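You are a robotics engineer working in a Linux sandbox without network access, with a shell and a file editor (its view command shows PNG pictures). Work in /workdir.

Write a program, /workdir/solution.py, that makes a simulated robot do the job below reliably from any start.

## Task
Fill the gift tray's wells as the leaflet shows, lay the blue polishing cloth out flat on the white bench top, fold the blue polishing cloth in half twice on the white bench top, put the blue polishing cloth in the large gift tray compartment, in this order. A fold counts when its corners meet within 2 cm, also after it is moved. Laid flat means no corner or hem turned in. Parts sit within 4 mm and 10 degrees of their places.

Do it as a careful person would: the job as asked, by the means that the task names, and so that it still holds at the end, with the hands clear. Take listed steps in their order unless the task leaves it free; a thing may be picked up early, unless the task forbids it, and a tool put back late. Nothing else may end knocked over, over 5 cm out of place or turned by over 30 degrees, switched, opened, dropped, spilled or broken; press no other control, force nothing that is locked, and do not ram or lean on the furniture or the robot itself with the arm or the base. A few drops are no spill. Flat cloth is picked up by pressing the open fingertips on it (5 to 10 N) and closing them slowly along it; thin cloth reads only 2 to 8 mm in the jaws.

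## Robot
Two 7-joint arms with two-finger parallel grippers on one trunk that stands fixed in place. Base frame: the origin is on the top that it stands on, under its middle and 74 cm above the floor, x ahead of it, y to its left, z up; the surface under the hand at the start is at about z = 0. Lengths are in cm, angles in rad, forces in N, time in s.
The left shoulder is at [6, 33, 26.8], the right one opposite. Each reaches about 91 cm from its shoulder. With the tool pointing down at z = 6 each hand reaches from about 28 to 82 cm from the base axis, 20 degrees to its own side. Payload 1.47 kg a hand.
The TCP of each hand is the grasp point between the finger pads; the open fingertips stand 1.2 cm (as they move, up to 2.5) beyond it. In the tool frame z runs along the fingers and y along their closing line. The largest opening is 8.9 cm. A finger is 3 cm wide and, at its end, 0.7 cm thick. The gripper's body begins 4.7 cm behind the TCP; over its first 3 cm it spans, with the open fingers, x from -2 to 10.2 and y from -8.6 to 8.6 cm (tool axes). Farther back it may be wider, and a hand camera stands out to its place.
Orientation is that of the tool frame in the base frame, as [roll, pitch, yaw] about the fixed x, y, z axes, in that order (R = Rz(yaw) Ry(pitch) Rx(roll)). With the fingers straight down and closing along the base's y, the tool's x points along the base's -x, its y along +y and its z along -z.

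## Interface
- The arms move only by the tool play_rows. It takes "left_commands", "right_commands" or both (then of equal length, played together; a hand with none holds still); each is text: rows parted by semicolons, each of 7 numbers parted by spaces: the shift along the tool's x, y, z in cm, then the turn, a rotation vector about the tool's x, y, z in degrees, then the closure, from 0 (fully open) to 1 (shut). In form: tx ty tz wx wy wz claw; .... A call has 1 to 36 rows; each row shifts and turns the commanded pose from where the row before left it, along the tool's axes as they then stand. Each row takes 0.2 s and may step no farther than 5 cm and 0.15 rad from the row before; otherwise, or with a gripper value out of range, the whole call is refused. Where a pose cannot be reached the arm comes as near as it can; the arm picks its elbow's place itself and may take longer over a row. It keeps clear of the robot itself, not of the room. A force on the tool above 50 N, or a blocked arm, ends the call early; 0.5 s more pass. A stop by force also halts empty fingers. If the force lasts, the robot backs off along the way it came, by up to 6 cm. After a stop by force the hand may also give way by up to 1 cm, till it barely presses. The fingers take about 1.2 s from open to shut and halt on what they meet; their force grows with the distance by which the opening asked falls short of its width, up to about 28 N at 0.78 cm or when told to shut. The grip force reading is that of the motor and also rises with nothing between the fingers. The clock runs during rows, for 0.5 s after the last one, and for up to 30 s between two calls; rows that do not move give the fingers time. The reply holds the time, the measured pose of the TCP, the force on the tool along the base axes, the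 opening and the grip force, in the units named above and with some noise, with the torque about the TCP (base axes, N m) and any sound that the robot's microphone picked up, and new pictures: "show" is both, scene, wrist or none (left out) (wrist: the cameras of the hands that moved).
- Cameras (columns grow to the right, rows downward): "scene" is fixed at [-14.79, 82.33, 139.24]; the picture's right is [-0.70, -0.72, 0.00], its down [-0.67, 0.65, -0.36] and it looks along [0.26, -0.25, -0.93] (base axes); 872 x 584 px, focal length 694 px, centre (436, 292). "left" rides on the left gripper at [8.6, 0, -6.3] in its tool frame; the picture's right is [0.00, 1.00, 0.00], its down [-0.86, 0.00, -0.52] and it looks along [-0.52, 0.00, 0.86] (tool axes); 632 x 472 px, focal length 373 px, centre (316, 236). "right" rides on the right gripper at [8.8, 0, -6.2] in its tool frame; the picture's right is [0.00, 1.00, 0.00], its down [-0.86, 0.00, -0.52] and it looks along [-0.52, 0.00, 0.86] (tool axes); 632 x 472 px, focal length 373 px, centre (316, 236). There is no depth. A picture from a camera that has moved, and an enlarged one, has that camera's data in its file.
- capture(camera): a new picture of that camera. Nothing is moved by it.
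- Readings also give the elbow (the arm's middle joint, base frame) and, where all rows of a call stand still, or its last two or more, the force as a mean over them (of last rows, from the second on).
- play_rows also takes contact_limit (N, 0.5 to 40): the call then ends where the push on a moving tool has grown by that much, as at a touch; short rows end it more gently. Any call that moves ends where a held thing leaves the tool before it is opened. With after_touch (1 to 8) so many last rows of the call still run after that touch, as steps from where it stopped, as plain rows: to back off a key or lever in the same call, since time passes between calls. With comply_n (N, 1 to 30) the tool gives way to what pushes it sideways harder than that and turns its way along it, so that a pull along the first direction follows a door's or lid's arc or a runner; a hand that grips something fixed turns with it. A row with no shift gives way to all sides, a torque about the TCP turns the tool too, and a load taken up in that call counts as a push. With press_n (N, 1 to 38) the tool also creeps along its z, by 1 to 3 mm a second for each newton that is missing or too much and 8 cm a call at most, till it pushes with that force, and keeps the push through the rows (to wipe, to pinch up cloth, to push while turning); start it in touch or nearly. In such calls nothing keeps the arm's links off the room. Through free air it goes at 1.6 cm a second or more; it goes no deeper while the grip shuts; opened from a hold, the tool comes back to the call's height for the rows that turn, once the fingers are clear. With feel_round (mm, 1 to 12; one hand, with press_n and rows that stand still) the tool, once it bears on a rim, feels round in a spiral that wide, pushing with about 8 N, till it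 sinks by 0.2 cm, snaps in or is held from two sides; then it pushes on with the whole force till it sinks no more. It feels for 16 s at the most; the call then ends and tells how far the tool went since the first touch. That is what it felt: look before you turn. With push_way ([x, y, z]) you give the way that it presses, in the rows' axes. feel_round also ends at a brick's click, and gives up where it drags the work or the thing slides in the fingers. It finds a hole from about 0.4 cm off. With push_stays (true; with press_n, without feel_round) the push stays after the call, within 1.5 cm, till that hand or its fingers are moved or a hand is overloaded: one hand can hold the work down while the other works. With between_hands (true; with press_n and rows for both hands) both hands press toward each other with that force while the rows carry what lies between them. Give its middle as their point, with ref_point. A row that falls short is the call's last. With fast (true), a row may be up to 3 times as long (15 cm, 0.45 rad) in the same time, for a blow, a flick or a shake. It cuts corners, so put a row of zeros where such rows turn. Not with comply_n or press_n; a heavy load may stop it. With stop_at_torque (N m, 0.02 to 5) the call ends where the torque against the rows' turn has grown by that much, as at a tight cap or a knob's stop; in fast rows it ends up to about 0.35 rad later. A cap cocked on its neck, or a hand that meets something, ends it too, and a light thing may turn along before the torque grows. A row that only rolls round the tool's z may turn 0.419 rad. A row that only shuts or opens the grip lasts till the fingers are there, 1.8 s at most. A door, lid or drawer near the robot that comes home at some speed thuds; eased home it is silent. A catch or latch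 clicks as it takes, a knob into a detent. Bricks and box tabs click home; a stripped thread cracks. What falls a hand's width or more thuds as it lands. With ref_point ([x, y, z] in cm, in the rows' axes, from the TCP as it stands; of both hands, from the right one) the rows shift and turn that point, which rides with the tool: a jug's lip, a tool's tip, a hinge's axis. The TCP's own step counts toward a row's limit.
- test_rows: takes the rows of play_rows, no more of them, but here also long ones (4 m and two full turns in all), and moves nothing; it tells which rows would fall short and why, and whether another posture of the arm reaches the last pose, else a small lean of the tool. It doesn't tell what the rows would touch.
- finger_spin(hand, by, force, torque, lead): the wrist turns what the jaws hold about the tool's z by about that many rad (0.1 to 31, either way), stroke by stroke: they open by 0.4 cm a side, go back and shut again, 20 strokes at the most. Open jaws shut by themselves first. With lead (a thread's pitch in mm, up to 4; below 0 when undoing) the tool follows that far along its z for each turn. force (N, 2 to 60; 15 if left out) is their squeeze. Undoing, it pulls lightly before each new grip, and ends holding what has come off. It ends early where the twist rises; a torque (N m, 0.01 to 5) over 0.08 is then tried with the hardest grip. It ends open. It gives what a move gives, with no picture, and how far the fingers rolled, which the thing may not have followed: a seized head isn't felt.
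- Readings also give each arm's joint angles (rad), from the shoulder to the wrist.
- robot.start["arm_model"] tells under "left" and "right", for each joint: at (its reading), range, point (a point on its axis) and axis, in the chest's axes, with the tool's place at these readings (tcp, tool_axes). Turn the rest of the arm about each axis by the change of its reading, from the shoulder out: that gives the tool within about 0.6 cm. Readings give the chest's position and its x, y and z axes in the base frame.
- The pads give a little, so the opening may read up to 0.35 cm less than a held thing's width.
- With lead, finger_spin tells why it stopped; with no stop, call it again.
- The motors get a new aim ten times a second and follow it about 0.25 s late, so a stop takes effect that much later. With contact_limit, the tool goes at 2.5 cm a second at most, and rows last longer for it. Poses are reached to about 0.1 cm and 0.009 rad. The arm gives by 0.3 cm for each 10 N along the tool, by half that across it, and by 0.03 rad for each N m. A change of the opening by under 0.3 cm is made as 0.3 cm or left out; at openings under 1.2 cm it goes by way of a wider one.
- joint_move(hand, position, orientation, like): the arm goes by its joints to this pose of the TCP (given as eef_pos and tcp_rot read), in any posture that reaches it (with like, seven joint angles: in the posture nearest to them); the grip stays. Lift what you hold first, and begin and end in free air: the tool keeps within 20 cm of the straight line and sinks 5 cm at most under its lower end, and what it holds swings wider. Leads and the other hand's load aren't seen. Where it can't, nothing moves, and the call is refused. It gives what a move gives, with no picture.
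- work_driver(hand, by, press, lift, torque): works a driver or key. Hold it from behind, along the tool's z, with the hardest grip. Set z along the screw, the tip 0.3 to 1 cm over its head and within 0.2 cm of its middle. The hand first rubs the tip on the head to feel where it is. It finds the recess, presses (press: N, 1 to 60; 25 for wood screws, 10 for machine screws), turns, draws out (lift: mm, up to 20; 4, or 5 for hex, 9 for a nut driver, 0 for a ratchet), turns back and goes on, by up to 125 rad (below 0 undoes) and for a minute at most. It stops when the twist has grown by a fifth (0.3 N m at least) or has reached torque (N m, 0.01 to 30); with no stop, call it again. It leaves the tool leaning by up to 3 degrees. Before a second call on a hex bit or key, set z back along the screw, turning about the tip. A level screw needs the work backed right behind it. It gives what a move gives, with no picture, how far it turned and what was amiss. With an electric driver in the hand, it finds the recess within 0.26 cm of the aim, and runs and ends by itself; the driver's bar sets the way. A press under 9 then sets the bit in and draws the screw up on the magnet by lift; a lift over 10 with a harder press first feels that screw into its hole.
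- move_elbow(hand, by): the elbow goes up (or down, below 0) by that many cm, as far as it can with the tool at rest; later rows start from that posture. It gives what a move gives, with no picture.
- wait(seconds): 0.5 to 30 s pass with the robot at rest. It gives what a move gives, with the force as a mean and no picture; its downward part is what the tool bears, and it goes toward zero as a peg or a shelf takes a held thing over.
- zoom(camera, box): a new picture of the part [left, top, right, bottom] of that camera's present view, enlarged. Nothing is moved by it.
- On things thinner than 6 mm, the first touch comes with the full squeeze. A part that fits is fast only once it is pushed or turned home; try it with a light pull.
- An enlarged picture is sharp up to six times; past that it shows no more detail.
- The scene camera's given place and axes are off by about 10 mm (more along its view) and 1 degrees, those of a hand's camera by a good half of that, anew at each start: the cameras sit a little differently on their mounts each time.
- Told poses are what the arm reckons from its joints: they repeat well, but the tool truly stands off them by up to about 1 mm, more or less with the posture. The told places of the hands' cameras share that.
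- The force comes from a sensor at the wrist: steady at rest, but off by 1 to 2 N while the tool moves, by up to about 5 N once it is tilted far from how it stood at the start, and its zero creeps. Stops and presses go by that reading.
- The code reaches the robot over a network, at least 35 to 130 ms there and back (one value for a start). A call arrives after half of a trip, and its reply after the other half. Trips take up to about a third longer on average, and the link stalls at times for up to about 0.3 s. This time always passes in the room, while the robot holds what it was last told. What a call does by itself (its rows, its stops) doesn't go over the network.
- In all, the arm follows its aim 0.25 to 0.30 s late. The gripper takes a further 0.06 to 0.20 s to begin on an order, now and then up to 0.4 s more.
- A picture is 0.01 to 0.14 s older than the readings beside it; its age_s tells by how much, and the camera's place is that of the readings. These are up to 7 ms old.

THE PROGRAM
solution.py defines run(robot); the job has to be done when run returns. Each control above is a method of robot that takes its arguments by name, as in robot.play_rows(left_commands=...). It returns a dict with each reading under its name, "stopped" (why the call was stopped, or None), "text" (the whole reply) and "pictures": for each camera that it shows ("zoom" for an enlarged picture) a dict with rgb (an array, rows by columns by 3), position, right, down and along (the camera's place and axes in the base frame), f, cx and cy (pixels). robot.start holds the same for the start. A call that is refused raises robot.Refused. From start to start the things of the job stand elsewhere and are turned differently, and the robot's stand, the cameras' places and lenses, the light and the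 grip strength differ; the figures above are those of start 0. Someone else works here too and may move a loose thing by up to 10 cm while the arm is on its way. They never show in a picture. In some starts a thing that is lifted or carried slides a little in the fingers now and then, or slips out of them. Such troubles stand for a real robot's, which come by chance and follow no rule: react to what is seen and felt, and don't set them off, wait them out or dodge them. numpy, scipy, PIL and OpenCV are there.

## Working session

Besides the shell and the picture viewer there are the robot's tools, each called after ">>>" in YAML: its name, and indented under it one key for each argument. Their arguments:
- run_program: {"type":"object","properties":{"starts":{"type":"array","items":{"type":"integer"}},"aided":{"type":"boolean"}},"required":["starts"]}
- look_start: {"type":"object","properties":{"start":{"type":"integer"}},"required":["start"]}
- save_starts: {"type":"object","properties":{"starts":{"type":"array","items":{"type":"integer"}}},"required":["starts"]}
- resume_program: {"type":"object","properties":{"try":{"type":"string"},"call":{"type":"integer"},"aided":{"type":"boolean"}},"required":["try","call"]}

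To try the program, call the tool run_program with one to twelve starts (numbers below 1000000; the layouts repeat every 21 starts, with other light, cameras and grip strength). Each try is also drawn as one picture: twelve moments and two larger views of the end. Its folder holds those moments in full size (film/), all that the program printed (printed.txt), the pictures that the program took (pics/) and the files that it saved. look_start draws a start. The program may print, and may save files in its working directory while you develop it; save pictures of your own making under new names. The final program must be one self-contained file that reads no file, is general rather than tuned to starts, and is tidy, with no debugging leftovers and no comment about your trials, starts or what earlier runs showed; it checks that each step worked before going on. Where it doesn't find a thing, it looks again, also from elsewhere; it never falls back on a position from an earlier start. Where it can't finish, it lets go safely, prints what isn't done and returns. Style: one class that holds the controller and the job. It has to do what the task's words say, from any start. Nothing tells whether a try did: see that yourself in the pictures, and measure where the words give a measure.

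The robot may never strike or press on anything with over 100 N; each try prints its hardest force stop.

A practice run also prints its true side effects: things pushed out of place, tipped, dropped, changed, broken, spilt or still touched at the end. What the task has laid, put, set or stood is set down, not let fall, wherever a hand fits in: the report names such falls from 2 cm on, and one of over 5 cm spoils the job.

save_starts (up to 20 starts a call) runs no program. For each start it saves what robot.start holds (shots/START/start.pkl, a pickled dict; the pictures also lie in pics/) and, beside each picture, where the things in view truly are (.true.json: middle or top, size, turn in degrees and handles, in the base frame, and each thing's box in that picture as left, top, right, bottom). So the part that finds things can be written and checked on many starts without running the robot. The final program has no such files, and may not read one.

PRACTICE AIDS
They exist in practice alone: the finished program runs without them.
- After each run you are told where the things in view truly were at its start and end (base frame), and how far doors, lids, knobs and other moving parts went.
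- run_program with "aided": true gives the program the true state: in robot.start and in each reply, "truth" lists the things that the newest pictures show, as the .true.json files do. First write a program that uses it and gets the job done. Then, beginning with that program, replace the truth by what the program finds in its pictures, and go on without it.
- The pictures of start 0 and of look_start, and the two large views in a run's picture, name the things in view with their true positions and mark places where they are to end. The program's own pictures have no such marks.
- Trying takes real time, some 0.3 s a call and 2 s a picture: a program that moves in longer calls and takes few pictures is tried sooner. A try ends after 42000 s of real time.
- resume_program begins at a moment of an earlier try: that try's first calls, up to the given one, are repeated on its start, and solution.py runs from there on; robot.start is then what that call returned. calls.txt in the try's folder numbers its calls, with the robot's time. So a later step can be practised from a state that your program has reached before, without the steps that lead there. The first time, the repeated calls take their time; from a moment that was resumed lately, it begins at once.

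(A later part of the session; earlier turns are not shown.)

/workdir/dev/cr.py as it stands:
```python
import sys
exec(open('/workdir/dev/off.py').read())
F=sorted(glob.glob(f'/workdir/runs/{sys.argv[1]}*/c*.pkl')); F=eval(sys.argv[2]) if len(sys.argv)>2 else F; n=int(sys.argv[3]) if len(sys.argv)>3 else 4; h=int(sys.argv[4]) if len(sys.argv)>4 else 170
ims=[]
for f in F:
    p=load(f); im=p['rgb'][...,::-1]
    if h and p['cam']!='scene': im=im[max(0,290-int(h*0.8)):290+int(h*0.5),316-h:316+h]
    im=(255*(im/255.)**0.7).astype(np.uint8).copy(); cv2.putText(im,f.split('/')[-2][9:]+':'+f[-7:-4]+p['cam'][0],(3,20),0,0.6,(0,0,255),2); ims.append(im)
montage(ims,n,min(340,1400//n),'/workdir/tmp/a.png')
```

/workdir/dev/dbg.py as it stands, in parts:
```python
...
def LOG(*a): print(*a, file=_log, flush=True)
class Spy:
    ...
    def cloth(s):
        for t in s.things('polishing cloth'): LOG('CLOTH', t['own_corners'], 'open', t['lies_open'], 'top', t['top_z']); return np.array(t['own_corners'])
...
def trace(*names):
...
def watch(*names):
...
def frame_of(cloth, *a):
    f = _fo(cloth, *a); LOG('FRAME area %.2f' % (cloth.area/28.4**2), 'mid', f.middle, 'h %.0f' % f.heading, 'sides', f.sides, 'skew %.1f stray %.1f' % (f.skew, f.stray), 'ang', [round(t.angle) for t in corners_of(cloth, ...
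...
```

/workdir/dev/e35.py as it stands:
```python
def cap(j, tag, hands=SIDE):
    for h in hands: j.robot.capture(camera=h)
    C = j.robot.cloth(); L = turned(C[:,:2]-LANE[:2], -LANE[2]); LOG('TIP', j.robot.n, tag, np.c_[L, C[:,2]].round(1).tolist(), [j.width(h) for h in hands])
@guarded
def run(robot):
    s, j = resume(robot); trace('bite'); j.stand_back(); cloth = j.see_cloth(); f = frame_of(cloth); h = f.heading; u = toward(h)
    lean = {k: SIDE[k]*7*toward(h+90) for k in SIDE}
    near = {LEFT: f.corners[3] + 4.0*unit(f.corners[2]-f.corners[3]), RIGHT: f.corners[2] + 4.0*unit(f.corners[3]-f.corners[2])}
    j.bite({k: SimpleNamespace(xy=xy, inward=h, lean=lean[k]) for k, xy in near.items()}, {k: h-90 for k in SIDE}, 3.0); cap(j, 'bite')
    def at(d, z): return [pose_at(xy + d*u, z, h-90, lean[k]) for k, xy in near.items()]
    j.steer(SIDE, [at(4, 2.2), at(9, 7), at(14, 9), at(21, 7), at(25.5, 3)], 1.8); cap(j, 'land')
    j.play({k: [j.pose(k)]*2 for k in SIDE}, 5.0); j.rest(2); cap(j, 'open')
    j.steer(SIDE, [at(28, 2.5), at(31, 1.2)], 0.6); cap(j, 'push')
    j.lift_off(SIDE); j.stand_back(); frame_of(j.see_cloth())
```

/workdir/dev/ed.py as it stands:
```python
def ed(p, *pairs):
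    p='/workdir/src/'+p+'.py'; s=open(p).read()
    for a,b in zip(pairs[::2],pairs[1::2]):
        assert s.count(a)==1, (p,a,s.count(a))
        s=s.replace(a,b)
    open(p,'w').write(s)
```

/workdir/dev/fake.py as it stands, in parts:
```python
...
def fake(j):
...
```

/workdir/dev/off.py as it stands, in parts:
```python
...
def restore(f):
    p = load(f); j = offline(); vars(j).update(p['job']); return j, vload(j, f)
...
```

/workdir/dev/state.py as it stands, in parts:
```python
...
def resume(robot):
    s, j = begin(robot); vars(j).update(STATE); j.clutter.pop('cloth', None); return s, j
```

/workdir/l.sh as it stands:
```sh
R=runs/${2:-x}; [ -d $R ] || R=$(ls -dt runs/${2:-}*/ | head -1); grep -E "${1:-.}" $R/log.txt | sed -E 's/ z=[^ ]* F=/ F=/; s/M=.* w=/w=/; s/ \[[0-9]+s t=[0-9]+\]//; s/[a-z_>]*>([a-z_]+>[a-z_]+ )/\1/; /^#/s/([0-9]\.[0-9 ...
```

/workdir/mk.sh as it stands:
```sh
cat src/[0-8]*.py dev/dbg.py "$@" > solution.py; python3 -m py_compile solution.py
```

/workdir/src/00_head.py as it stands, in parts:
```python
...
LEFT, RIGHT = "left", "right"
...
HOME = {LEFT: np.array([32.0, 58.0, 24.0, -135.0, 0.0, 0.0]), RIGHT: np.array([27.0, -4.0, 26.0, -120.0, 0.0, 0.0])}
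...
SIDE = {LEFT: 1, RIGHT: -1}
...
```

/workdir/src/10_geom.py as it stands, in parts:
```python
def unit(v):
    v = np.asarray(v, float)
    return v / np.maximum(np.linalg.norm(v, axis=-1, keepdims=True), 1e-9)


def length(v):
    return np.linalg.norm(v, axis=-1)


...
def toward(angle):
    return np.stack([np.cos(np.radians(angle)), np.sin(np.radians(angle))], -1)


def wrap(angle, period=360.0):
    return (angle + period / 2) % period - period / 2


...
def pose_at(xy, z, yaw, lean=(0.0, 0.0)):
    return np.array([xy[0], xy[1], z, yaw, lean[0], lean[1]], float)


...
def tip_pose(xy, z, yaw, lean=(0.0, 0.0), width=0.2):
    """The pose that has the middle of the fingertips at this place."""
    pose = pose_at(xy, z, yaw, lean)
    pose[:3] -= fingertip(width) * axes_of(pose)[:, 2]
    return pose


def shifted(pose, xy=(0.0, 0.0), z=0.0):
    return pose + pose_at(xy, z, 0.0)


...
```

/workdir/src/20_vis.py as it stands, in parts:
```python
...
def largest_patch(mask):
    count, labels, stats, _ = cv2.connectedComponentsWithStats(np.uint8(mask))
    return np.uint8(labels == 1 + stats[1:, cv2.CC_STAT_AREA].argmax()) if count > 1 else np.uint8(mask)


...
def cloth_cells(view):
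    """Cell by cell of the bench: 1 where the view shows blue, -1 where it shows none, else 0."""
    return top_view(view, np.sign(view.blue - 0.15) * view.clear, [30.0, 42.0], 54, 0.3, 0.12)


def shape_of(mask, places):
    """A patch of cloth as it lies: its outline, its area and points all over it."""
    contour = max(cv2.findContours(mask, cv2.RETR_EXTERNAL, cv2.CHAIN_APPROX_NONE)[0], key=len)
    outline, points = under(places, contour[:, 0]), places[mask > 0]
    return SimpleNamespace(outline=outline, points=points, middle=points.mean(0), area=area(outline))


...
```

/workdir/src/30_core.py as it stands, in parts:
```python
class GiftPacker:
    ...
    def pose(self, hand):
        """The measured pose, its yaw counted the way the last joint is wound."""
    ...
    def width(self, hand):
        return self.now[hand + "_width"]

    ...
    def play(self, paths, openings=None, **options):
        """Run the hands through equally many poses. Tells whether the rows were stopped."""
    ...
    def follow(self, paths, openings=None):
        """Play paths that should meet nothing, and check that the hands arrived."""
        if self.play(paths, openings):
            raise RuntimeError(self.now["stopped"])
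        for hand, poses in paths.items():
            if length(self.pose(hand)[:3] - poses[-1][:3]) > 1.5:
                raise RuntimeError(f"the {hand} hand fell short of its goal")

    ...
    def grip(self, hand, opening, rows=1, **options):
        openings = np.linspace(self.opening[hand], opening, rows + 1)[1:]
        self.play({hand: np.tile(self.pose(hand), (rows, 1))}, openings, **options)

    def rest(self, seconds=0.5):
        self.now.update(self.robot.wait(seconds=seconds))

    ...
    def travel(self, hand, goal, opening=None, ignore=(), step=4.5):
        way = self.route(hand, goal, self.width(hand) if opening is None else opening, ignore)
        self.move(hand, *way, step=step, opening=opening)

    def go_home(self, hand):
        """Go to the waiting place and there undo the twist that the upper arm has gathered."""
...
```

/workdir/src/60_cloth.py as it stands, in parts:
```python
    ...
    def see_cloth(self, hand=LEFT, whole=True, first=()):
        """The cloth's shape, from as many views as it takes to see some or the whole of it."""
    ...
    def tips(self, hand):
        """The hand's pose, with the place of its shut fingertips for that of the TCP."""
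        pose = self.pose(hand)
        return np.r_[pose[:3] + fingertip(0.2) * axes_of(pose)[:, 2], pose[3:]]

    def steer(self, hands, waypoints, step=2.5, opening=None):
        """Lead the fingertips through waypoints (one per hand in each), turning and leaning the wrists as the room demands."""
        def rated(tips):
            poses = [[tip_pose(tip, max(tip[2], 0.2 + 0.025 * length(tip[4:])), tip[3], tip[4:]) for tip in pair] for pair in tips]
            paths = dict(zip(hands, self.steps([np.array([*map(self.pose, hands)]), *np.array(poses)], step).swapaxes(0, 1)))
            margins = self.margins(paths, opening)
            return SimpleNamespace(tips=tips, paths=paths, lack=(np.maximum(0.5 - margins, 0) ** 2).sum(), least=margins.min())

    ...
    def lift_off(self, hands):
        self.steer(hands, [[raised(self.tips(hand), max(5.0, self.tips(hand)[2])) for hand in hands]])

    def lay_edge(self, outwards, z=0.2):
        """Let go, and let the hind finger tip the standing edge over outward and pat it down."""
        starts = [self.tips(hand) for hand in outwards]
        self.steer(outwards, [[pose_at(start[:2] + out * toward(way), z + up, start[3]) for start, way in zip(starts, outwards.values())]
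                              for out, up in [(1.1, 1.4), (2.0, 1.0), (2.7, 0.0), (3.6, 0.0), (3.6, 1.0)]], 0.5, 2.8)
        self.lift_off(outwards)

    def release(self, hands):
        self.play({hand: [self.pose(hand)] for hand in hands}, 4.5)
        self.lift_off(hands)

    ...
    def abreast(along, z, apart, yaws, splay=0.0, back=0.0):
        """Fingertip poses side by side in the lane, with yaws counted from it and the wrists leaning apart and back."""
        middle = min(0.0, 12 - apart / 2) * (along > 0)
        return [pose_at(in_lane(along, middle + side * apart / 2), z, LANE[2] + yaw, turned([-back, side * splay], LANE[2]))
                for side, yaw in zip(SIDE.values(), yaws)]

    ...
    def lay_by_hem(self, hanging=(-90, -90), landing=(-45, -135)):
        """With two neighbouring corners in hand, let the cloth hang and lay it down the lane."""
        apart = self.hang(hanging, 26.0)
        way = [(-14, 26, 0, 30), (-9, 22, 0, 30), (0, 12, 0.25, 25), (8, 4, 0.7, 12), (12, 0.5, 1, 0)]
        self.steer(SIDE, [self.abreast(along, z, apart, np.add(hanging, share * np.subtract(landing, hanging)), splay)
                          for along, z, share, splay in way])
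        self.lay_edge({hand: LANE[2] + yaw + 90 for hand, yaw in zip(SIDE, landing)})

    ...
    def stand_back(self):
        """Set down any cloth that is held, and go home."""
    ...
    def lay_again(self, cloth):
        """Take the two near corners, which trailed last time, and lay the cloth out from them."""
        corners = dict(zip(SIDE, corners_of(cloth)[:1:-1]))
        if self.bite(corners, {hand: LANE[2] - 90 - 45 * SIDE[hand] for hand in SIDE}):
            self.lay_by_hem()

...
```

View /workdir/tmp/a.png

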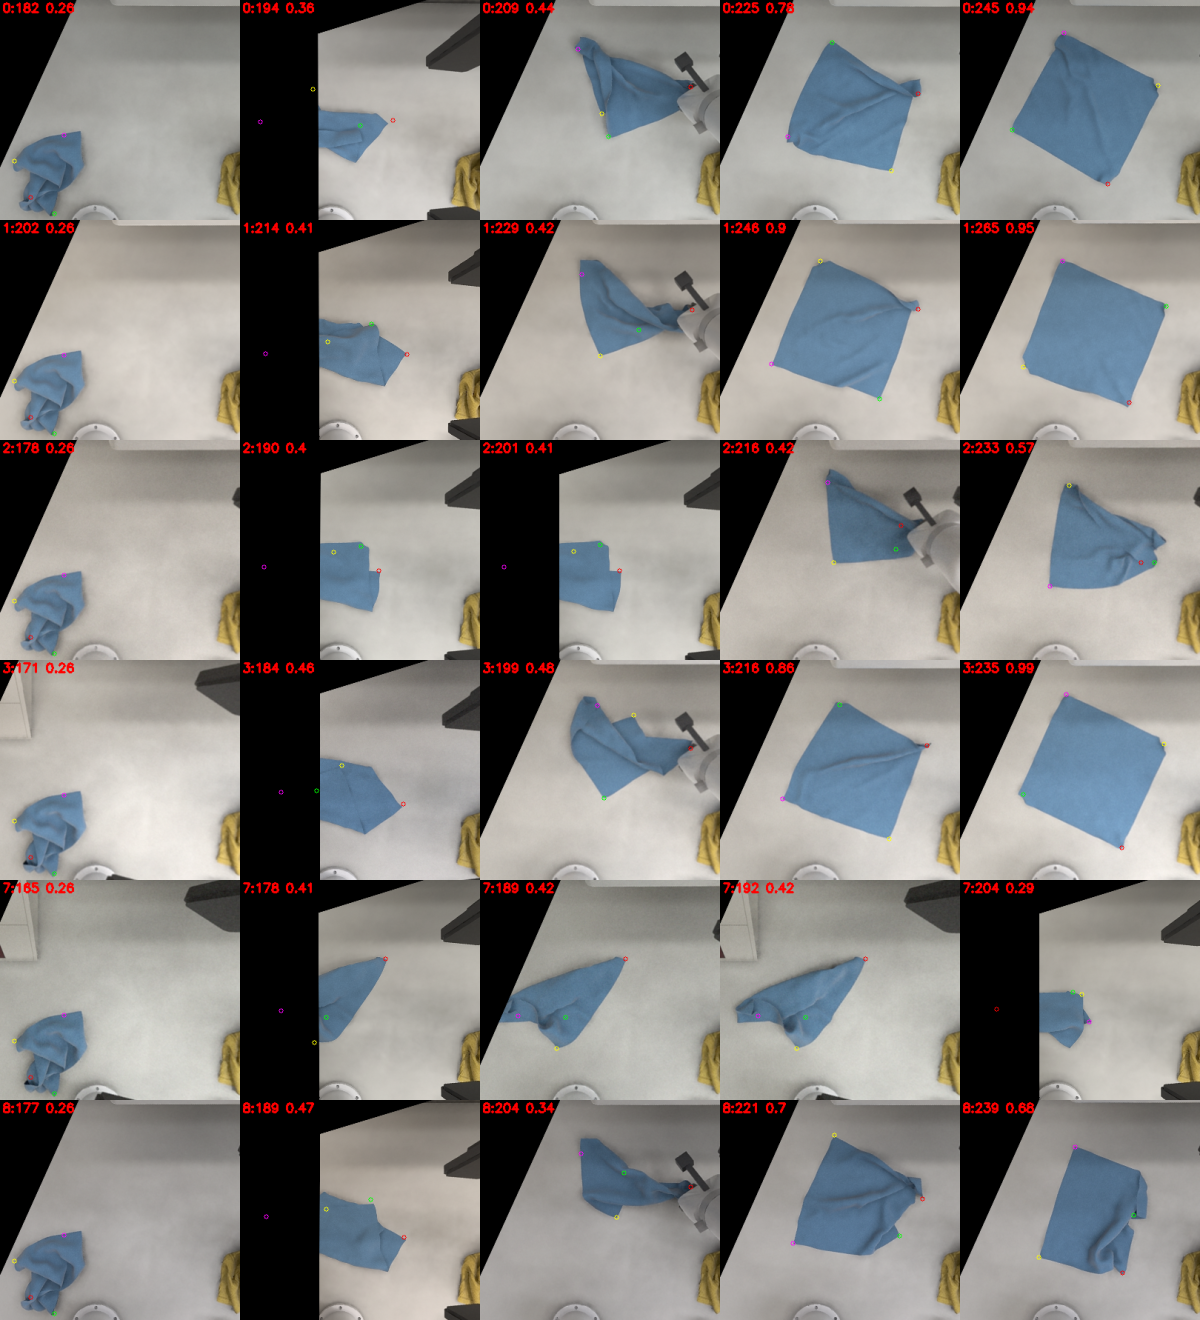

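```bash
cd /workdir; cp dev/e35.py dev/e36.py; python3 - <<'E'
s=open('/workdir/dev/e36.py').read()
s=s[:s.index("    j.steer(SIDE, [at(28")]+'''    j.rest(30); cap(j, 'rest30', [RIGHT])
    j.steer(SIDE, [at(28, 2.5), at(31, 1.2)], 0.6); j.lift_off(SIDE); j.go_home(LEFT); R = [RIGHT]; cap(j, 'pushed', R)
    j.grip(RIGHT, 0.0)
    def at(d, z): return [pose_at(near[RIGHT] - 3*toward(h+90) + d*u, z, h-90)]
    for t, n in [(0.5, 2), (0.5, 15), (30, 15)]:
        j.steer(R, [at(25, 5), at(25, 1.2), at(28, 1.0), at(28.7, 0.6)], 0.6); j.play({RIGHT: [j.pose(RIGHT)]*6}, press_n=n, push_stays=True); j.rest(t); cap(j, f'press {t} {n}', R)
        j.steer(R, [at(28.7, 4), at(25, 5)], 0.6); cap(j, 'free', R); j.rest(10); cap(j, 'free10', R)
'''
open('/workdir/dev/e36.py','w').write(s)
E
sh mk.sh dev/state.py dev/e36.py
```

```text
(no output)
```

>>> resume_program:
  try: "065_start2"
  call: 283
  aided: true

```text
start 2: the program ran to its end; ended at 609 s after 52 calls; force stops 0; side effects: none; picture: runs/072_start2/film.png
truly, at the start (base frame, cm): gift tray middle [16.7, 78.7, 1.1], turned -90.0 degrees; napkin ring middle [36.5, 51.2, 1.4], turned -115.0 degrees; thimble middle [41.9, 33.0, 1.4], turned -81.0 degrees; napkin ring middle [31.8, 61.0, 1.4], turned -109.0 degrees; pill pot middle [33.7, 41.7, 1.6], turned -77.0 degrees; polish phial middle [24.8, 63.9, 2.6], turned -66.0 degrees; brooch mount middle [17.0, 93.6, 1.3], turned -89.0 degrees; blue polishing cloth middle [19.5, 44.7, 1.6], its own corners [[13.6, 49.4, 0.1], [9.6, 43.4, 1.0], [29.2, 41.0, 0.1], [22.7, 53.4, 0.1]], 26% lying open; white bench top top [29.6, 19.2, 0.0], turned -90.0 degrees; large gift tray compartment top [10.5, 78.7, 0.4], turned -90.0 degrees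; yellow t-shirt middle [19.9, -7.1, 3.2], its own corners (two of the hem, then the upper outer ends) [[12.0, -7.5, 0.1], [19.2, -6.7, 0.1], [24.8, -16.9, 0.1], [14.4, 0.6, 0.1]], the middle of its top edge [28.3, -9.3, 0.5], 20% lying open
truly, at the end (base frame, cm): gift tray middle [16.7, 78.7, 1.1], turned -90.0 degrees; napkin ring middle [23.3, 72.2, 1.9], turned -145.0 degrees; thimble middle [23.3, 78.7, 1.9], turned -96.0 degrees; napkin ring middle [23.3, 85.1, 1.9], turned -123.0 degrees; pill pot middle [29.4, 85.2, 2.1], turned -123.0 degrees; polish phial middle [29.4, 78.6, 3.1], turned -66.0 degrees; brooch mount middle [29.4, 72.3, 1.8], turned -90.0 degrees; blue polishing cloth middle [41.5, 21.9, 0.3], its own corners [[41.6, 5.4, 0.6], [40.9, 7.8, 0.1], [52.8, 32.2, 0.3], [52.2, 30.7, 1.9]], 49% lying open; white bench top top [29.6, 19.2, 0.0], turned -90.0 degrees; large gift tray compartment top [10.5, 78.7, 0.4], turned -90.0 degrees; yellow t-shirt middle [19.9, -7.1, 3.2], its own corners (two of the hem, then the upper outer ends) [[12.0, -7.5, 0.1], [19.2, -6.7, 0.1], [24.8, -16.9, 0.1], [14.4, 0.6, 0.1]], the middle of its top edge [28.3, -9.3, 0.5], 20% lying open; leaflet middle [51.7, 72.5, 13.3], turned -93.0 degrees
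```

```bash
cd /workdir; sh l.sh 'TIP|FRAME|!!|= bite|Error' 072_start2;  python3 dev/cr.py 072_start2 "F[6:]" 4 170
```

```text
FRAME area 1.02 mid [34.18 24.89] h -24 sides [29.09 28.88 28.83 28.5 ] skew 0.1 stray 1.7 ang [101, 110, 94, 161]
 !! right hand OOR: row 8 (row 8: the arm would meet the other arm; short by 0.4 cm and 0.0 rad)
 = bite True 
TIP 14 bite [[-13.3, -14.1, 0.3], [12.8, -13.2, 0.1], [13.5, 13.9, 0.3], [-12.6, 12.4, 1.0]] [0.2, 0.2]
TIP 17 land [[9.7, -14.8, 2.6], [12.8, -13.2, 0.1], [13.6, 13.9, 0.3], [9.6, 12.3, 3.3]] [0.24, 0.2]
TIP 21 open [[13.0, -15.0, 2.3], [12.8, -13.1, 0.1], [13.6, 13.9, 0.3], [13.6, 12.3, 1.9]] [5.0, 4.96]
TIP 23 rest30 [[13.0, -15.0, 2.3], [12.8, -13.1, 0.1], [13.6, 13.9, 0.3], [13.6, 12.3, 1.9]] [4.96]
TIP 27 pushed [[13.7, -15.1, 1.5], [12.8, -13.2, 0.1], [13.6, 13.9, 0.3], [13.7, 12.3, 1.9]] [4.96]
TIP 32 press 0.5 2 [[14.3, -15.1, 0.1], [12.8, -13.2, 0.1], [13.6, 13.9, 0.3], [13.7, 12.3, 1.9]] [0.0]
TIP 34 free [[14.1, -15.2, 0.8], [12.8, -13.2, 0.1], [13.6, 13.9, 0.3], [13.7, 12.3, 1.9]] [0.0]
TIP 36 free10 [[14.1, -15.2, 0.8], [12.8, -13.2, 0.1], [13.6, 13.9, 0.3], [13.7, 12.3, 1.9]] [0.0]
TIP 40 press 0.5 15 [[14.3, -14.9, 0.0], [12.8, -13.2, 0.1], [13.6, 13.9, 0.3], [13.7, 12.3, 1.9]] [0.0]
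TIP 42 free [[14.3, -15.1, 0.6], [12.8, -13.2, 0.1], [13.6, 13.9, 0.3], [13.7, 12.3, 1.9]] [0.0]
TIP 44 free10 [[14.3, -15.1, 0.6], [12.8, -13.2, 0.1], [13.6, 13.9, 0.3], [13.7, 12.3, 1.9]] [0.0]
TIP 48 press 30 15 [[14.4, -14.7, 0.0], [12.8, -13.2, 0.1], [13.6, 13.9, 0.3], [13.7, 12.3, 1.9]] [0.0]
TIP 50 free [[14.3, -15.1, 0.6], [12.7, -13.2, 0.1], [13.6, 13.9, 0.3], [13.7, 12.3, 1.9]] [0.0]
TIP 52 free10 [[14.3, -15.1, 0.6], [12.7, -13.2, 0.1], [13.6, 13.9, 0.3], [13.7, 12.3, 1.9]] [0.0]
```

```bash
cd /workdir; python3 - <<'E'
exec(open('/workdir/dev/ed.py').read())
s=open('src/60_cloth.py').read()
i=s.index('    def lay_edge'); k=s.index('    def release')
s=s[:i]+'''    def lay_edge(self, outwards, floor=0.0):
        """Let go; the hind finger then strokes the pinched tip outward, twice, and pats it flat."""
        starts = [self.tips(hand) for hand in outwards]
        self.play({hand: [self.pose(hand)] * 2 for hand in outwards}, 5.0)
        strokes = [(0, 1.6), (1.5, 0.95), (5.5, 0.85), (5.5, 3), (0, 3), (0.5, 0.7), (2, 0.5), (5.5, 0.45), (5.5, 2.2), (2, 2.2)]
        pats = [(out + by, z) for out in (2.9, 3.6, 4.3, 5.0) for by, z in [(-0.6, 1.0), (0, 0.1), (0, 0.1), (0, 0.1), (0, 1.0)]]
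        self.steer(outwards, [[pose_at(start[:2] + (out + 2.5) * toward(way), floor + z - 0.25, start[3])
                               for start, way in zip(starts, outwards.values())] for out, z in strokes + pats], 0.6)
        self.lift_off(outwards)

'''+s[k:]
open('src/60_cloth.py','w').write(s)
ed('60_cloth',"floor + z - 0.25","floor + z",
"""            poses = [[tip_pose(tip, max(tip[2], 0.2 + 0.025 * length(tip[4:])), tip[3], tip[4:]) for tip in pair] for pair in tips]""",
"""            poses = [[tip_pose(tip, max(tip[2], 0.1 + 0.025 * length(tip[4:])), tip[3], tip[4:], self.width(hand))
                      for hand, tip in zip(hands, pair)] for pair in tips]""",
"""        way = [(-14, 26, 0, 30), (-9, 22, 0, 30), (0, 12, 0.25, 25), (8, 4, 0.7, 12), (12, 0.5, 1, 0)]
        self.steer(SIDE, [self.abreast(along, z, apart, np.add""","""        way = [(-14, 26, 0, 30), (-9, 22, 0, 30), (0, 12, 0.25, 25), (7, 5, 0.7, 12), (10.8, 2, 1, 0)]
        self.steer(SIDE, [self.abreast(along, z, apart - share, np.add""")
E
cat >> dev/dbg.py <<'E'
def short(j, f):
    C = j.robot.cloth(); out = []
    for c in f.corners:
        i = length(C[:,:2]-c).argmin(); out.append('c%d %.1f z%.1f' % (i, (c-C[i,:2]) @ unit(c-f.middle), C[i,2]))
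    LOG('SHORT', ' | '.join(out))
E
cat > dev/e37.py <<'E'
@guarded
def run(robot):
    s, j = resume(robot); trace('hang', 'bite'); LOG('FILLED'); watch('lay_edge')
    for k in range(4):
        j.stand_back(); cloth = j.see_cloth(); short(j, frame_of(cloth))
        if k < 3: j.lay_again(cloth)
E
sh mk.sh dev/state.py dev/e37.py
cat > tmp/f2.py <<'E'
exec(open('/workdir/dev/off.py').read()); exec(open('/workdir/dev/fake.py').read())
j,v=restore('/workdir/runs/066_start2/c006.pkl'); fake(j)
cells, places = cloth_cells(v); cloth=shape_of(largest_patch(cells>0),places)
j.travel(LEFT,HOME[LEFT])
p=j.play
def play(paths,*a,**k):
    print([ (len(x),abs(np.array(x)[:,4:]).max().round()) for x in paths.values()]); return p(paths,*a,**k)
j.play=play
j.lay_again(cloth)
E
python3 tmp/f2.py | tail -8
```

```text
[(18, np.float64(27.0)), (18, np.float64(27.0))]
0s lay_by_hem>steer>play m=0.2 [ 49  32   5 -69   0   0] [  39    9    5 -159    0    0]
[(2, np.float64(0.0)), (2, np.float64(0.0))]
0s lay_again>lay_by_hem>lay_edge>play m=0.2 [ 49  32   5 -69   0   0] [  39    9    5 -159    0    0]
[(82, np.float64(5.0)), (82, np.float64(19.0))]
12s lay_edge>steer>play m=0.3 [ 56  34   3 -69   0   0] [  42    2    3 -159    0    0]
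[(2, np.float64(0.0)), (2, np.float64(12.0))]
0s lift_off>steer>play m=0.1 [ 56  34   7 -69   0   0] [  42    2    7 -161  -12    9]
```

>>> resume_program:
  try: "065_start2"
  call: 283
  aided: true

```text
start 2: the program ran to its end; ended at 639 s after 73 calls; force stops 0; side effects: none; picture: runs/073_start2/film.png
truly, at the start (base frame, cm): gift tray middle [16.7, 78.7, 1.1], turned -90.0 degrees; napkin ring middle [36.5, 51.2, 1.4], turned -115.0 degrees; thimble middle [41.9, 33.0, 1.4], turned -81.0 degrees; napkin ring middle [31.8, 61.0, 1.4], turned -109.0 degrees; pill pot middle [33.7, 41.7, 1.6], turned -77.0 degrees; polish phial middle [24.8, 63.9, 2.6], turned -66.0 degrees; brooch mount middle [17.0, 93.6, 1.3], turned -89.0 degrees; blue polishing cloth middle [19.5, 44.7, 1.6], its own corners [[13.6, 49.4, 0.1], [9.6, 43.4, 1.0], [29.2, 41.0, 0.1], [22.7, 53.4, 0.1]], 26% lying open; white bench top top [29.6, 19.2, 0.0], turned -90.0 degrees; large gift tray compartment top [10.5, 78.7, 0.4], turned -90.0 degrees; yellow t-shirt middle [19.9, -7.1, 3.2], its own corners (two of the hem, then the upper outer ends) [[12.0, -7.5, 0.1], [19.2, -6.7, 0.1], [24.8, -16.9, 0.1], [14.4, 0.6, 0.1]], the middle of its top edge [28.3, -9.3, 0.5], 20% lying open
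truly, at the end (base frame, cm): gift tray middle [16.7, 78.7, 1.1], turned -90.0 degrees; napkin ring middle [23.3, 72.2, 1.9], turned -145.0 degrees; thimble middle [23.3, 78.7, 1.9], turned -96.0 degrees; napkin ring middle [23.3, 85.1, 1.9], turned -123.0 degrees; pill pot middle [29.4, 85.2, 2.1], turned -123.0 degrees; polish phial middle [29.4, 78.6, 3.1], turned -66.0 degrees; brooch mount middle [29.4, 72.3, 1.8], turned -90.0 degrees; blue polishing cloth middle [34.2, 25.7, 0.1], its own corners [[41.1, 6.7, 0.9], [15.6, 19.2, 1.0], [27.2, 45.6, 0.1], [51.6, 32.0, 1.0]], 99% lying open; white bench top top [29.6, 19.2, 0.0], turned -90.0 degrees; large gift tray compartment top [10.5, 78.7, 0.4], turned -90.0 degrees; yellow t-shirt middle [19.9, -7.1, 3.2], its own corners (two of the hem, then the upper outer ends) [[12.0, -7.5, 0.1], [19.2, -6.7, 0.1], [24.8, -16.9, 0.1], [14.4, 0.6, 0.1]], the middle of its top edge [28.3, -9.3, 0.5], 20% lying open; leaflet middle [51.7, 72.5, 13.3], turned -93.0 degrees
FAIL RuntimeError('no room to move the cloth')
```

```bash
cd /workdir; sh l.sh 'SHORT|FRAME|!!|= |Error' 073_start2;  python3 dev/cr.py 073_start2 "[f for i,f in enumerate([f for f in F if 'lay_edge' in load(f)['who']]) if i%6 in (0,1,4,5)]" 4 170
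```

```text
FRAME area 1.02 mid [34.24 24.94] h -24 sides [29.05 28.88 28.66 28.53] skew 0.2 stray 1.6 ang [111, 103, 90, 156]
SHORT c2 0.5 z0.3 | c1 1.2 z0.1 | c0 -0.2 z0.1 | c3 1.1 z0.4
 = bite True 
 = hang 25.35 
FRAME area 1.04 mid [38.57 27.44] h -27 sides [29.27 29.12 28.87 28.86] skew 0.3 stray 1.4 ang [96, 107, 106, 109]
SHORT c3 0.2 z1.2 | c0 0.4 z1.0 | c1 1.3 z1.2 | c2 0.5 z0.1
 = bite True 
 = hang 24.61 
FRAME area 1.05 mid [35.83 24.77] h -21 sides [29.25 28.71 29.11 29.16] skew 1.0 stray 0.8 ang [84, 116, 106, 118]
SHORT c2 -0.3 z0.4 | c1 0.3 z0.1 | c0 0.3 z0.1 | c3 0.3 z0.3
 = bite True 
 = hang 25.43 
 raise RuntimeError("no room to move the cloth")
RuntimeError: no room to move the cloth
```

View /workdir/tmp/a.png

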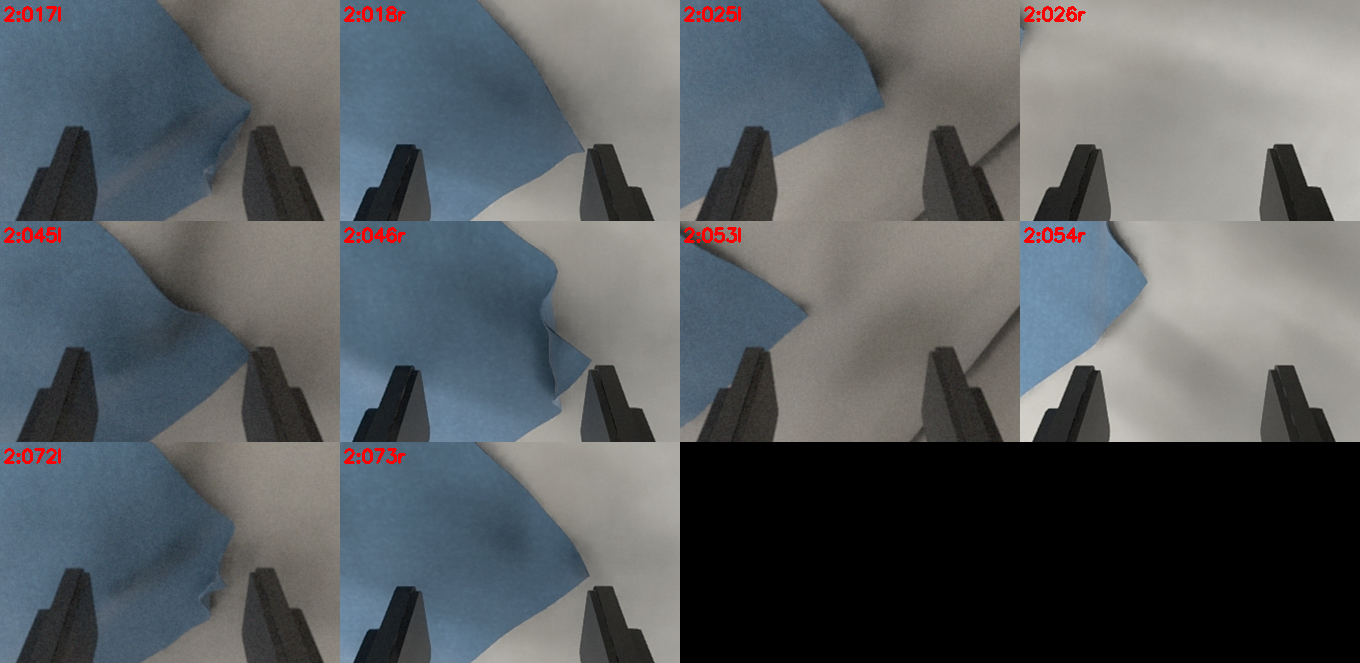

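```bash
cd /workdir; python3 - <<'E'
exec(open('/workdir/dev/ed.py').read())
s=open('src/60_cloth.py').read()
i=s.index('    def lay_edge'); k=s.index('    def release')
s=s[:i]+'''    def lay_edge(self, outwards, floor=0.0):
        """Let go of the tips and nudge them over outward, then stroke out the crease that the pinch has left."""
        starts = {hand: self.tips(hand) for hand in outwards}
        self.play({hand: [self.pose(hand)] * 2 for hand in outwards}, 4.0)
        self.steer(outwards, [[pose_at(starts[hand][:2] + out * toward(way), floor + z, starts[hand][3]) for hand, way in outwards.items()]
                              for out, z in [(2.5, 1.5), (2.5, 3.0), (-1.5, 3.0)]], 0.8)
        self.stroke({hand: SimpleNamespace(xy=starts[hand][:2] + 3.0 * toward(way), inward=way + 180) for hand, way in outwards.items()}, floor)

    def stroke(self, tips, floor=0.0):
        """Hold the cloth down with the inner finger while the outer one, opening, skims over the tip."""
        openings = np.r_[[1.3] * 5, np.arange(1.3, 6.6, 0.4), 6.5, 6.5]
        paths = {}
        for hand, tip in tips.items():
            inward, yaw = toward(tip.inward), self.pose(hand)[3]
            paths[hand] = [tip_pose(tip.xy + (6.0 - opening / 2) * inward, floor + 0.35, yaw + wrap(tip.inward + 90 - yaw, 180),
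                                    np.degrees(GAP / (opening + 0.7)) * inward, opening) for opening in openings]
        self.follow({hand: [shifted(path[0], z=z) for z in (2.5, 2.5, 2.5, 2.5, 1.6, 0.9, 0.4)] for hand, path in paths.items()}, 1.3)
        self.play(paths, openings, press_n=4)
        self.lift_off(tips)

'''+s[k:]
open('src/60_cloth.py','w').write(s)
ed('60_cloth',"""{hand: [shifted(path[0], z=z) for z in (2.5, 2.5, 2.5, 2.5, 1.6, 0.9, 0.4)] for hand, path in paths.items()}, 1.3)""",
"""{hand: [*np.linspace(self.pose(hand), shifted(path[0], z=2.5), 6), *(shifted(path[0], z=z) for z in (1.6, 0.9, 0.4))]
                     for hand, path in paths.items()}, 1.3)""")
E
sed -i '1i GAP = 0.25' dev/e37.py; sed -i 's/range(4)/range(5)/; s/k < 3/k < 4/' dev/e37.py
sh mk.sh dev/state.py dev/e37.py; sed -i '2i GAP=0.25' tmp/f2.py; python3 tmp/f2.py | tail -8
```

```text
[(12, np.float64(12.0)), (12, np.float64(6.0))]
0s lay_edge>steer>play m=0.2 [ 48  32   5 -68   8  12] [  39   11    5 -156   -6    2]
[(9, np.float64(12.0)), (9, np.float64(7.0))]
0s lay_edge>stroke>play m=-0.8 [ 47  31   3 -69  -7  -3] [  38   12    3 -159   -3    7]
[(21, np.float64(7.0)), (21, np.float64(7.0))]
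0s lay_by_hem>lay_edge>stroke>play m=1.6 [ 50  32   2 -69  -2  -1] [  40    9    2 -159   -1    2]
[(2, np.float64(8.0)), (2, np.float64(9.0))]
0s lift_off>steer>play m=1.2 [ 49  32   7 -71  -8   8] [  39    9    7 -148   -9    6]
```

>>> resume_program:
  try: "065_start2"
  call: 283
  aided: true

```text
start 2: the program ran to its end; ended at 672 s after 133 calls; force stops 0; side effects: none; picture: runs/074_start2/film.png
truly, at the start (base frame, cm): gift tray middle [16.7, 78.7, 1.1], turned -90.0 degrees; napkin ring middle [36.5, 51.2, 1.4], turned -115.0 degrees; thimble middle [41.9, 33.0, 1.4], turned -81.0 degrees; napkin ring middle [31.8, 61.0, 1.4], turned -109.0 degrees; pill pot middle [33.7, 41.7, 1.6], turned -77.0 degrees; polish phial middle [24.8, 63.9, 2.6], turned -66.0 degrees; brooch mount middle [17.0, 93.6, 1.3], turned -89.0 degrees; blue polishing cloth middle [19.5, 44.7, 1.6], its own corners [[13.6, 49.4, 0.1], [9.6, 43.4, 1.0], [29.2, 41.0, 0.1], [22.7, 53.4, 0.1]], 26% lying open; white bench top top [29.6, 19.2, 0.0], turned -90.0 degrees; large gift tray compartment top [10.5, 78.7, 0.4], turned -90.0 degrees; yellow t-shirt middle [19.9, -7.1, 3.2], its own corners (two of the hem, then the upper outer ends) [[12.0, -7.5, 0.1], [19.2, -6.7, 0.1], [24.8, -16.9, 0.1], [14.4, 0.6, 0.1]], the middle of its top edge [28.3, -9.3, 0.5], 20% lying open
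truly, at the end (base frame, cm): gift tray middle [16.7, 78.7, 1.1], turned -90.0 degrees; napkin ring middle [23.3, 72.2, 1.9], turned -145.0 degrees; thimble middle [23.3, 78.7, 1.9], turned -96.0 degrees; napkin ring middle [23.3, 85.1, 1.9], turned -123.0 degrees; pill pot middle [29.4, 85.2, 2.1], turned -123.0 degrees; polish phial middle [29.4, 78.6, 3.1], turned -66.0 degrees; brooch mount middle [29.4, 72.3, 1.8], turned -90.0 degrees; blue polishing cloth middle [33.9, 24.3, 0.1], its own corners [[14.5, 16.4, 0.1], [41.4, 6.0, 0.1], [53.0, 31.9, 0.1], [26.5, 42.4, 0.1]], 99% lying open; white bench top top [29.6, 19.2, 0.0], turned -90.0 degrees; large gift tray compartment top [10.5, 78.7, 0.4], turned -90.0 degrees; yellow t-shirt middle [19.9, -7.1, 3.2], its own corners (two of the hem, then the upper outer ends) [[12.0, -7.5, 0.1], [19.2, -6.7, 0.1], [24.8, -16.9, 0.1], [14.4, 0.6, 0.1]], the middle of its top edge [28.3, -9.3, 0.5], 20% lying open; leaflet middle [51.7, 72.5, 13.3], turned -93.0 degrees
```

```bash
cd /workdir; sh l.sh 'SHORT|FRAME|!!|= |Error' 074_start2;  python3 dev/cr.py 074_start2 "[f for i,f in enumerate([f for f in F if 'lay_edge' in load(f)['who']]) if i%10 in (0,1,6,7,8,9)]" 6 170
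```

```text
FRAME area 1.02 mid [34.24 24.94] h -24 sides [29.05 28.88 28.66 28.53] skew 0.2 stray 1.6 ang [111, 103, 90, 156]
SHORT c2 0.5 z0.3 | c1 1.2 z0.1 | c0 -0.2 z0.1 | c3 1.1 z0.4
 = bite True 
 = hang 23.71 
FRAME area 1.03 mid [34.34 25.91] h -28 sides [29.49 28.66 28.78 28.6 ] skew 0.4 stray 1.3 ang [107, 102, 93, 107]
SHORT c3 0.8 z1.6 | c0 0.4 z0.3 | c1 1.1 z0.8 | c2 0.5 z0.1
 !! right hand OOR: row 8 (row 8: the arm would meet the other arm; short by 0.5 cm and 0.017 rad)
 = bite True 
 = hang 23.35 
FRAME area 1.04 mid [33.77 23.8 ] h -21 sides [29.01 28.97 29.11 29.05] skew 0.4 stray 1.4 ang [109, 123, 111, 160]
SHORT c2 0.3 z0.3 | c1 0.6 z0.1 | c0 0.4 z0.2 | c3 1.1 z0.1
 = bite True 
 = hang 25.28 
FRAME area 1.04 mid [34.53 26.51] h -27 sides [29.13 28.91 28.94 28.86] skew 1.4 stray 0.8 ang [100, 86, 111, 107]
SHORT c3 0.6 z1.3 | c0 -0.2 z0.7 | c1 0.8 z1.1 | c2 0.5 z0.1
 !! right hand OOR: row 8 (row 8: the arm would meet the other arm; short by 1.0 cm and 0.017 rad)
 !! right hand OOR: row 5 (row 5: the arm would meet the robot's body; short by 0.3 cm and 0.0 rad)
 = bite True 
 = hang 24.24 
FRAME area 1.04 mid [33.92 24.41] h -22 sides [28.96 28.96 29.14 28.75] skew 1.2 stray 1.1 ang [108, 115, 98, 133]
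SHORT c2 0.2 z0.1 | c1 0.3 z0.1 | c0 -0.2 z0.1 | c3 0.7 z0.1
```

View /workdir/tmp/a.png

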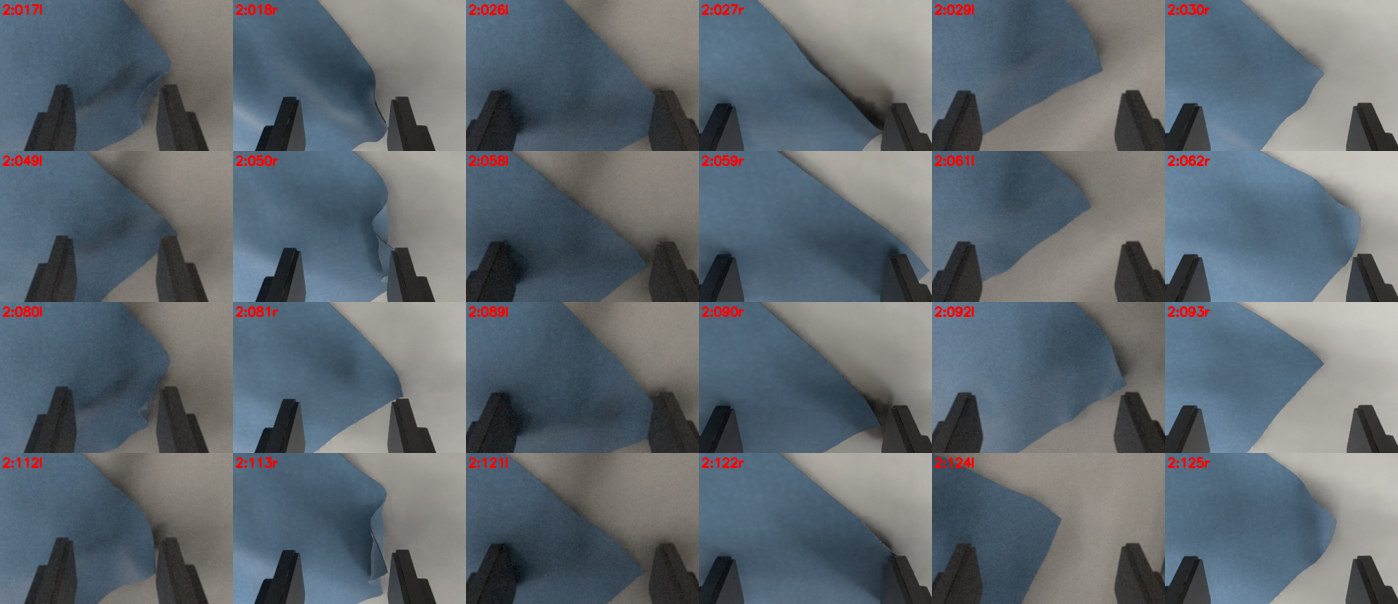

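```bash
cd /workdir; sh l.sh 'stroke [lr] |travel>move r|!!|touch_down l' 074_start2 | sed -n 3,22p
```

```text
#10 bite>touch_down l [ 28.0 41.7 3.2 -159.8 0.1 -0.0] F=[-0.4 -0.2 0.5] w=4.61
#11 bite>touch_down l [ 28.1 41.8 2.4 -160.1 -0.2 0.1] F=[-0.3 -0.3 1.1] w=4.64
#22 lay_edge>stroke l [ 46.6 30.0 3.2 -69.3 -6.3 -2.4 ] F=[-0.6 -0.2 0.7] w=1.33
#22 lay_edge>stroke r [ 38.8 12.6 3.2 -158.7 -2.8 6.6] F=[0. 0.1 0.2] w=1.28
#25 lay_edge>stroke l [ 49.3 31.1 2.2 -68.9 -2.0 -0.9 ] F=[-0.7 -0.2 3.3] w=6.56
#25 lay_edge>stroke r [ 39.8 10.1 2.1 -158.9 -0.5 1.7] F=[-0.6 0.8 3.9] w=6.53
#31 travel>move r [ 26.8 -3.8 26.0 -120.0 0.0 -0.0] F=[0. 0.2 0.2] w=6.48
#41 travel>move r [ 17.3 19.8 7.0 -74.2 -0.2 0.0] F=[0. 0.2 0. ] w=4.56
 !! right hand OOR: row 8 (row 8: the arm would meet the other arm; short by 0.5 cm and 0.017 rad)
#42 bite>touch_down l [ 28.4 43.7 3.2 -156.5 -0.0 0.1] F=[-0.3 -0.2 0.4] w=4.56
#43 bite>touch_down l [ 28.3 43.7 2.4 -156.5 -0.0 0.1] F=[-0.3 -0.4 1. ] w=4.61
#54 lay_edge>stroke l [ 46.7 29.8 3.2 -69.3 -6.6 -2.3] F=[-0.1 -0.1 0.4] w=1.28
#54 lay_edge>stroke r [ 39.1 12.9 3.1 -159.0 -2.5 6.3] F=[0.2 0.2 0.3] w=1.24
#57 lay_edge>stroke l [ 49.4 30.9 2.2 -68.6 -2.0 -0.5 ] F=[-0.9 -0.1 3.6] w=6.56
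#57 lay_edge>stroke r [ 40.2 10.3 2.1 -159.0 -0.8 1.9] F=[-0.8 0.4 3.9] w=6.48
#63 travel>move r [ 26.9 -4.1 25.9 -119.9 -0.4 -0.2] F=[0.2 0.4 0.1] w=6.44
#72 travel>move r [ 16.3 16.2 6.8 -68.2 0.0 0.1] F=[0.1 0.2 0.4] w=4.56
#73 bite>touch_down l [ 26.6 40.3 3.2 -155.0 0.0 -0.0] F=[-0.3 -0.1 0.7] w=4.61
#74 bite>touch_down l [ 26.6 40.3 2.4 -155.0 -0.0 0.0] F=[-0.9 0.2 2.6] w=4.61
#85 lay_edge>stroke l [ 46.9 30.6 3.3 -69.1 -6.3 -2.8] F=[-0.5 0. 0.7] w=1.33
```

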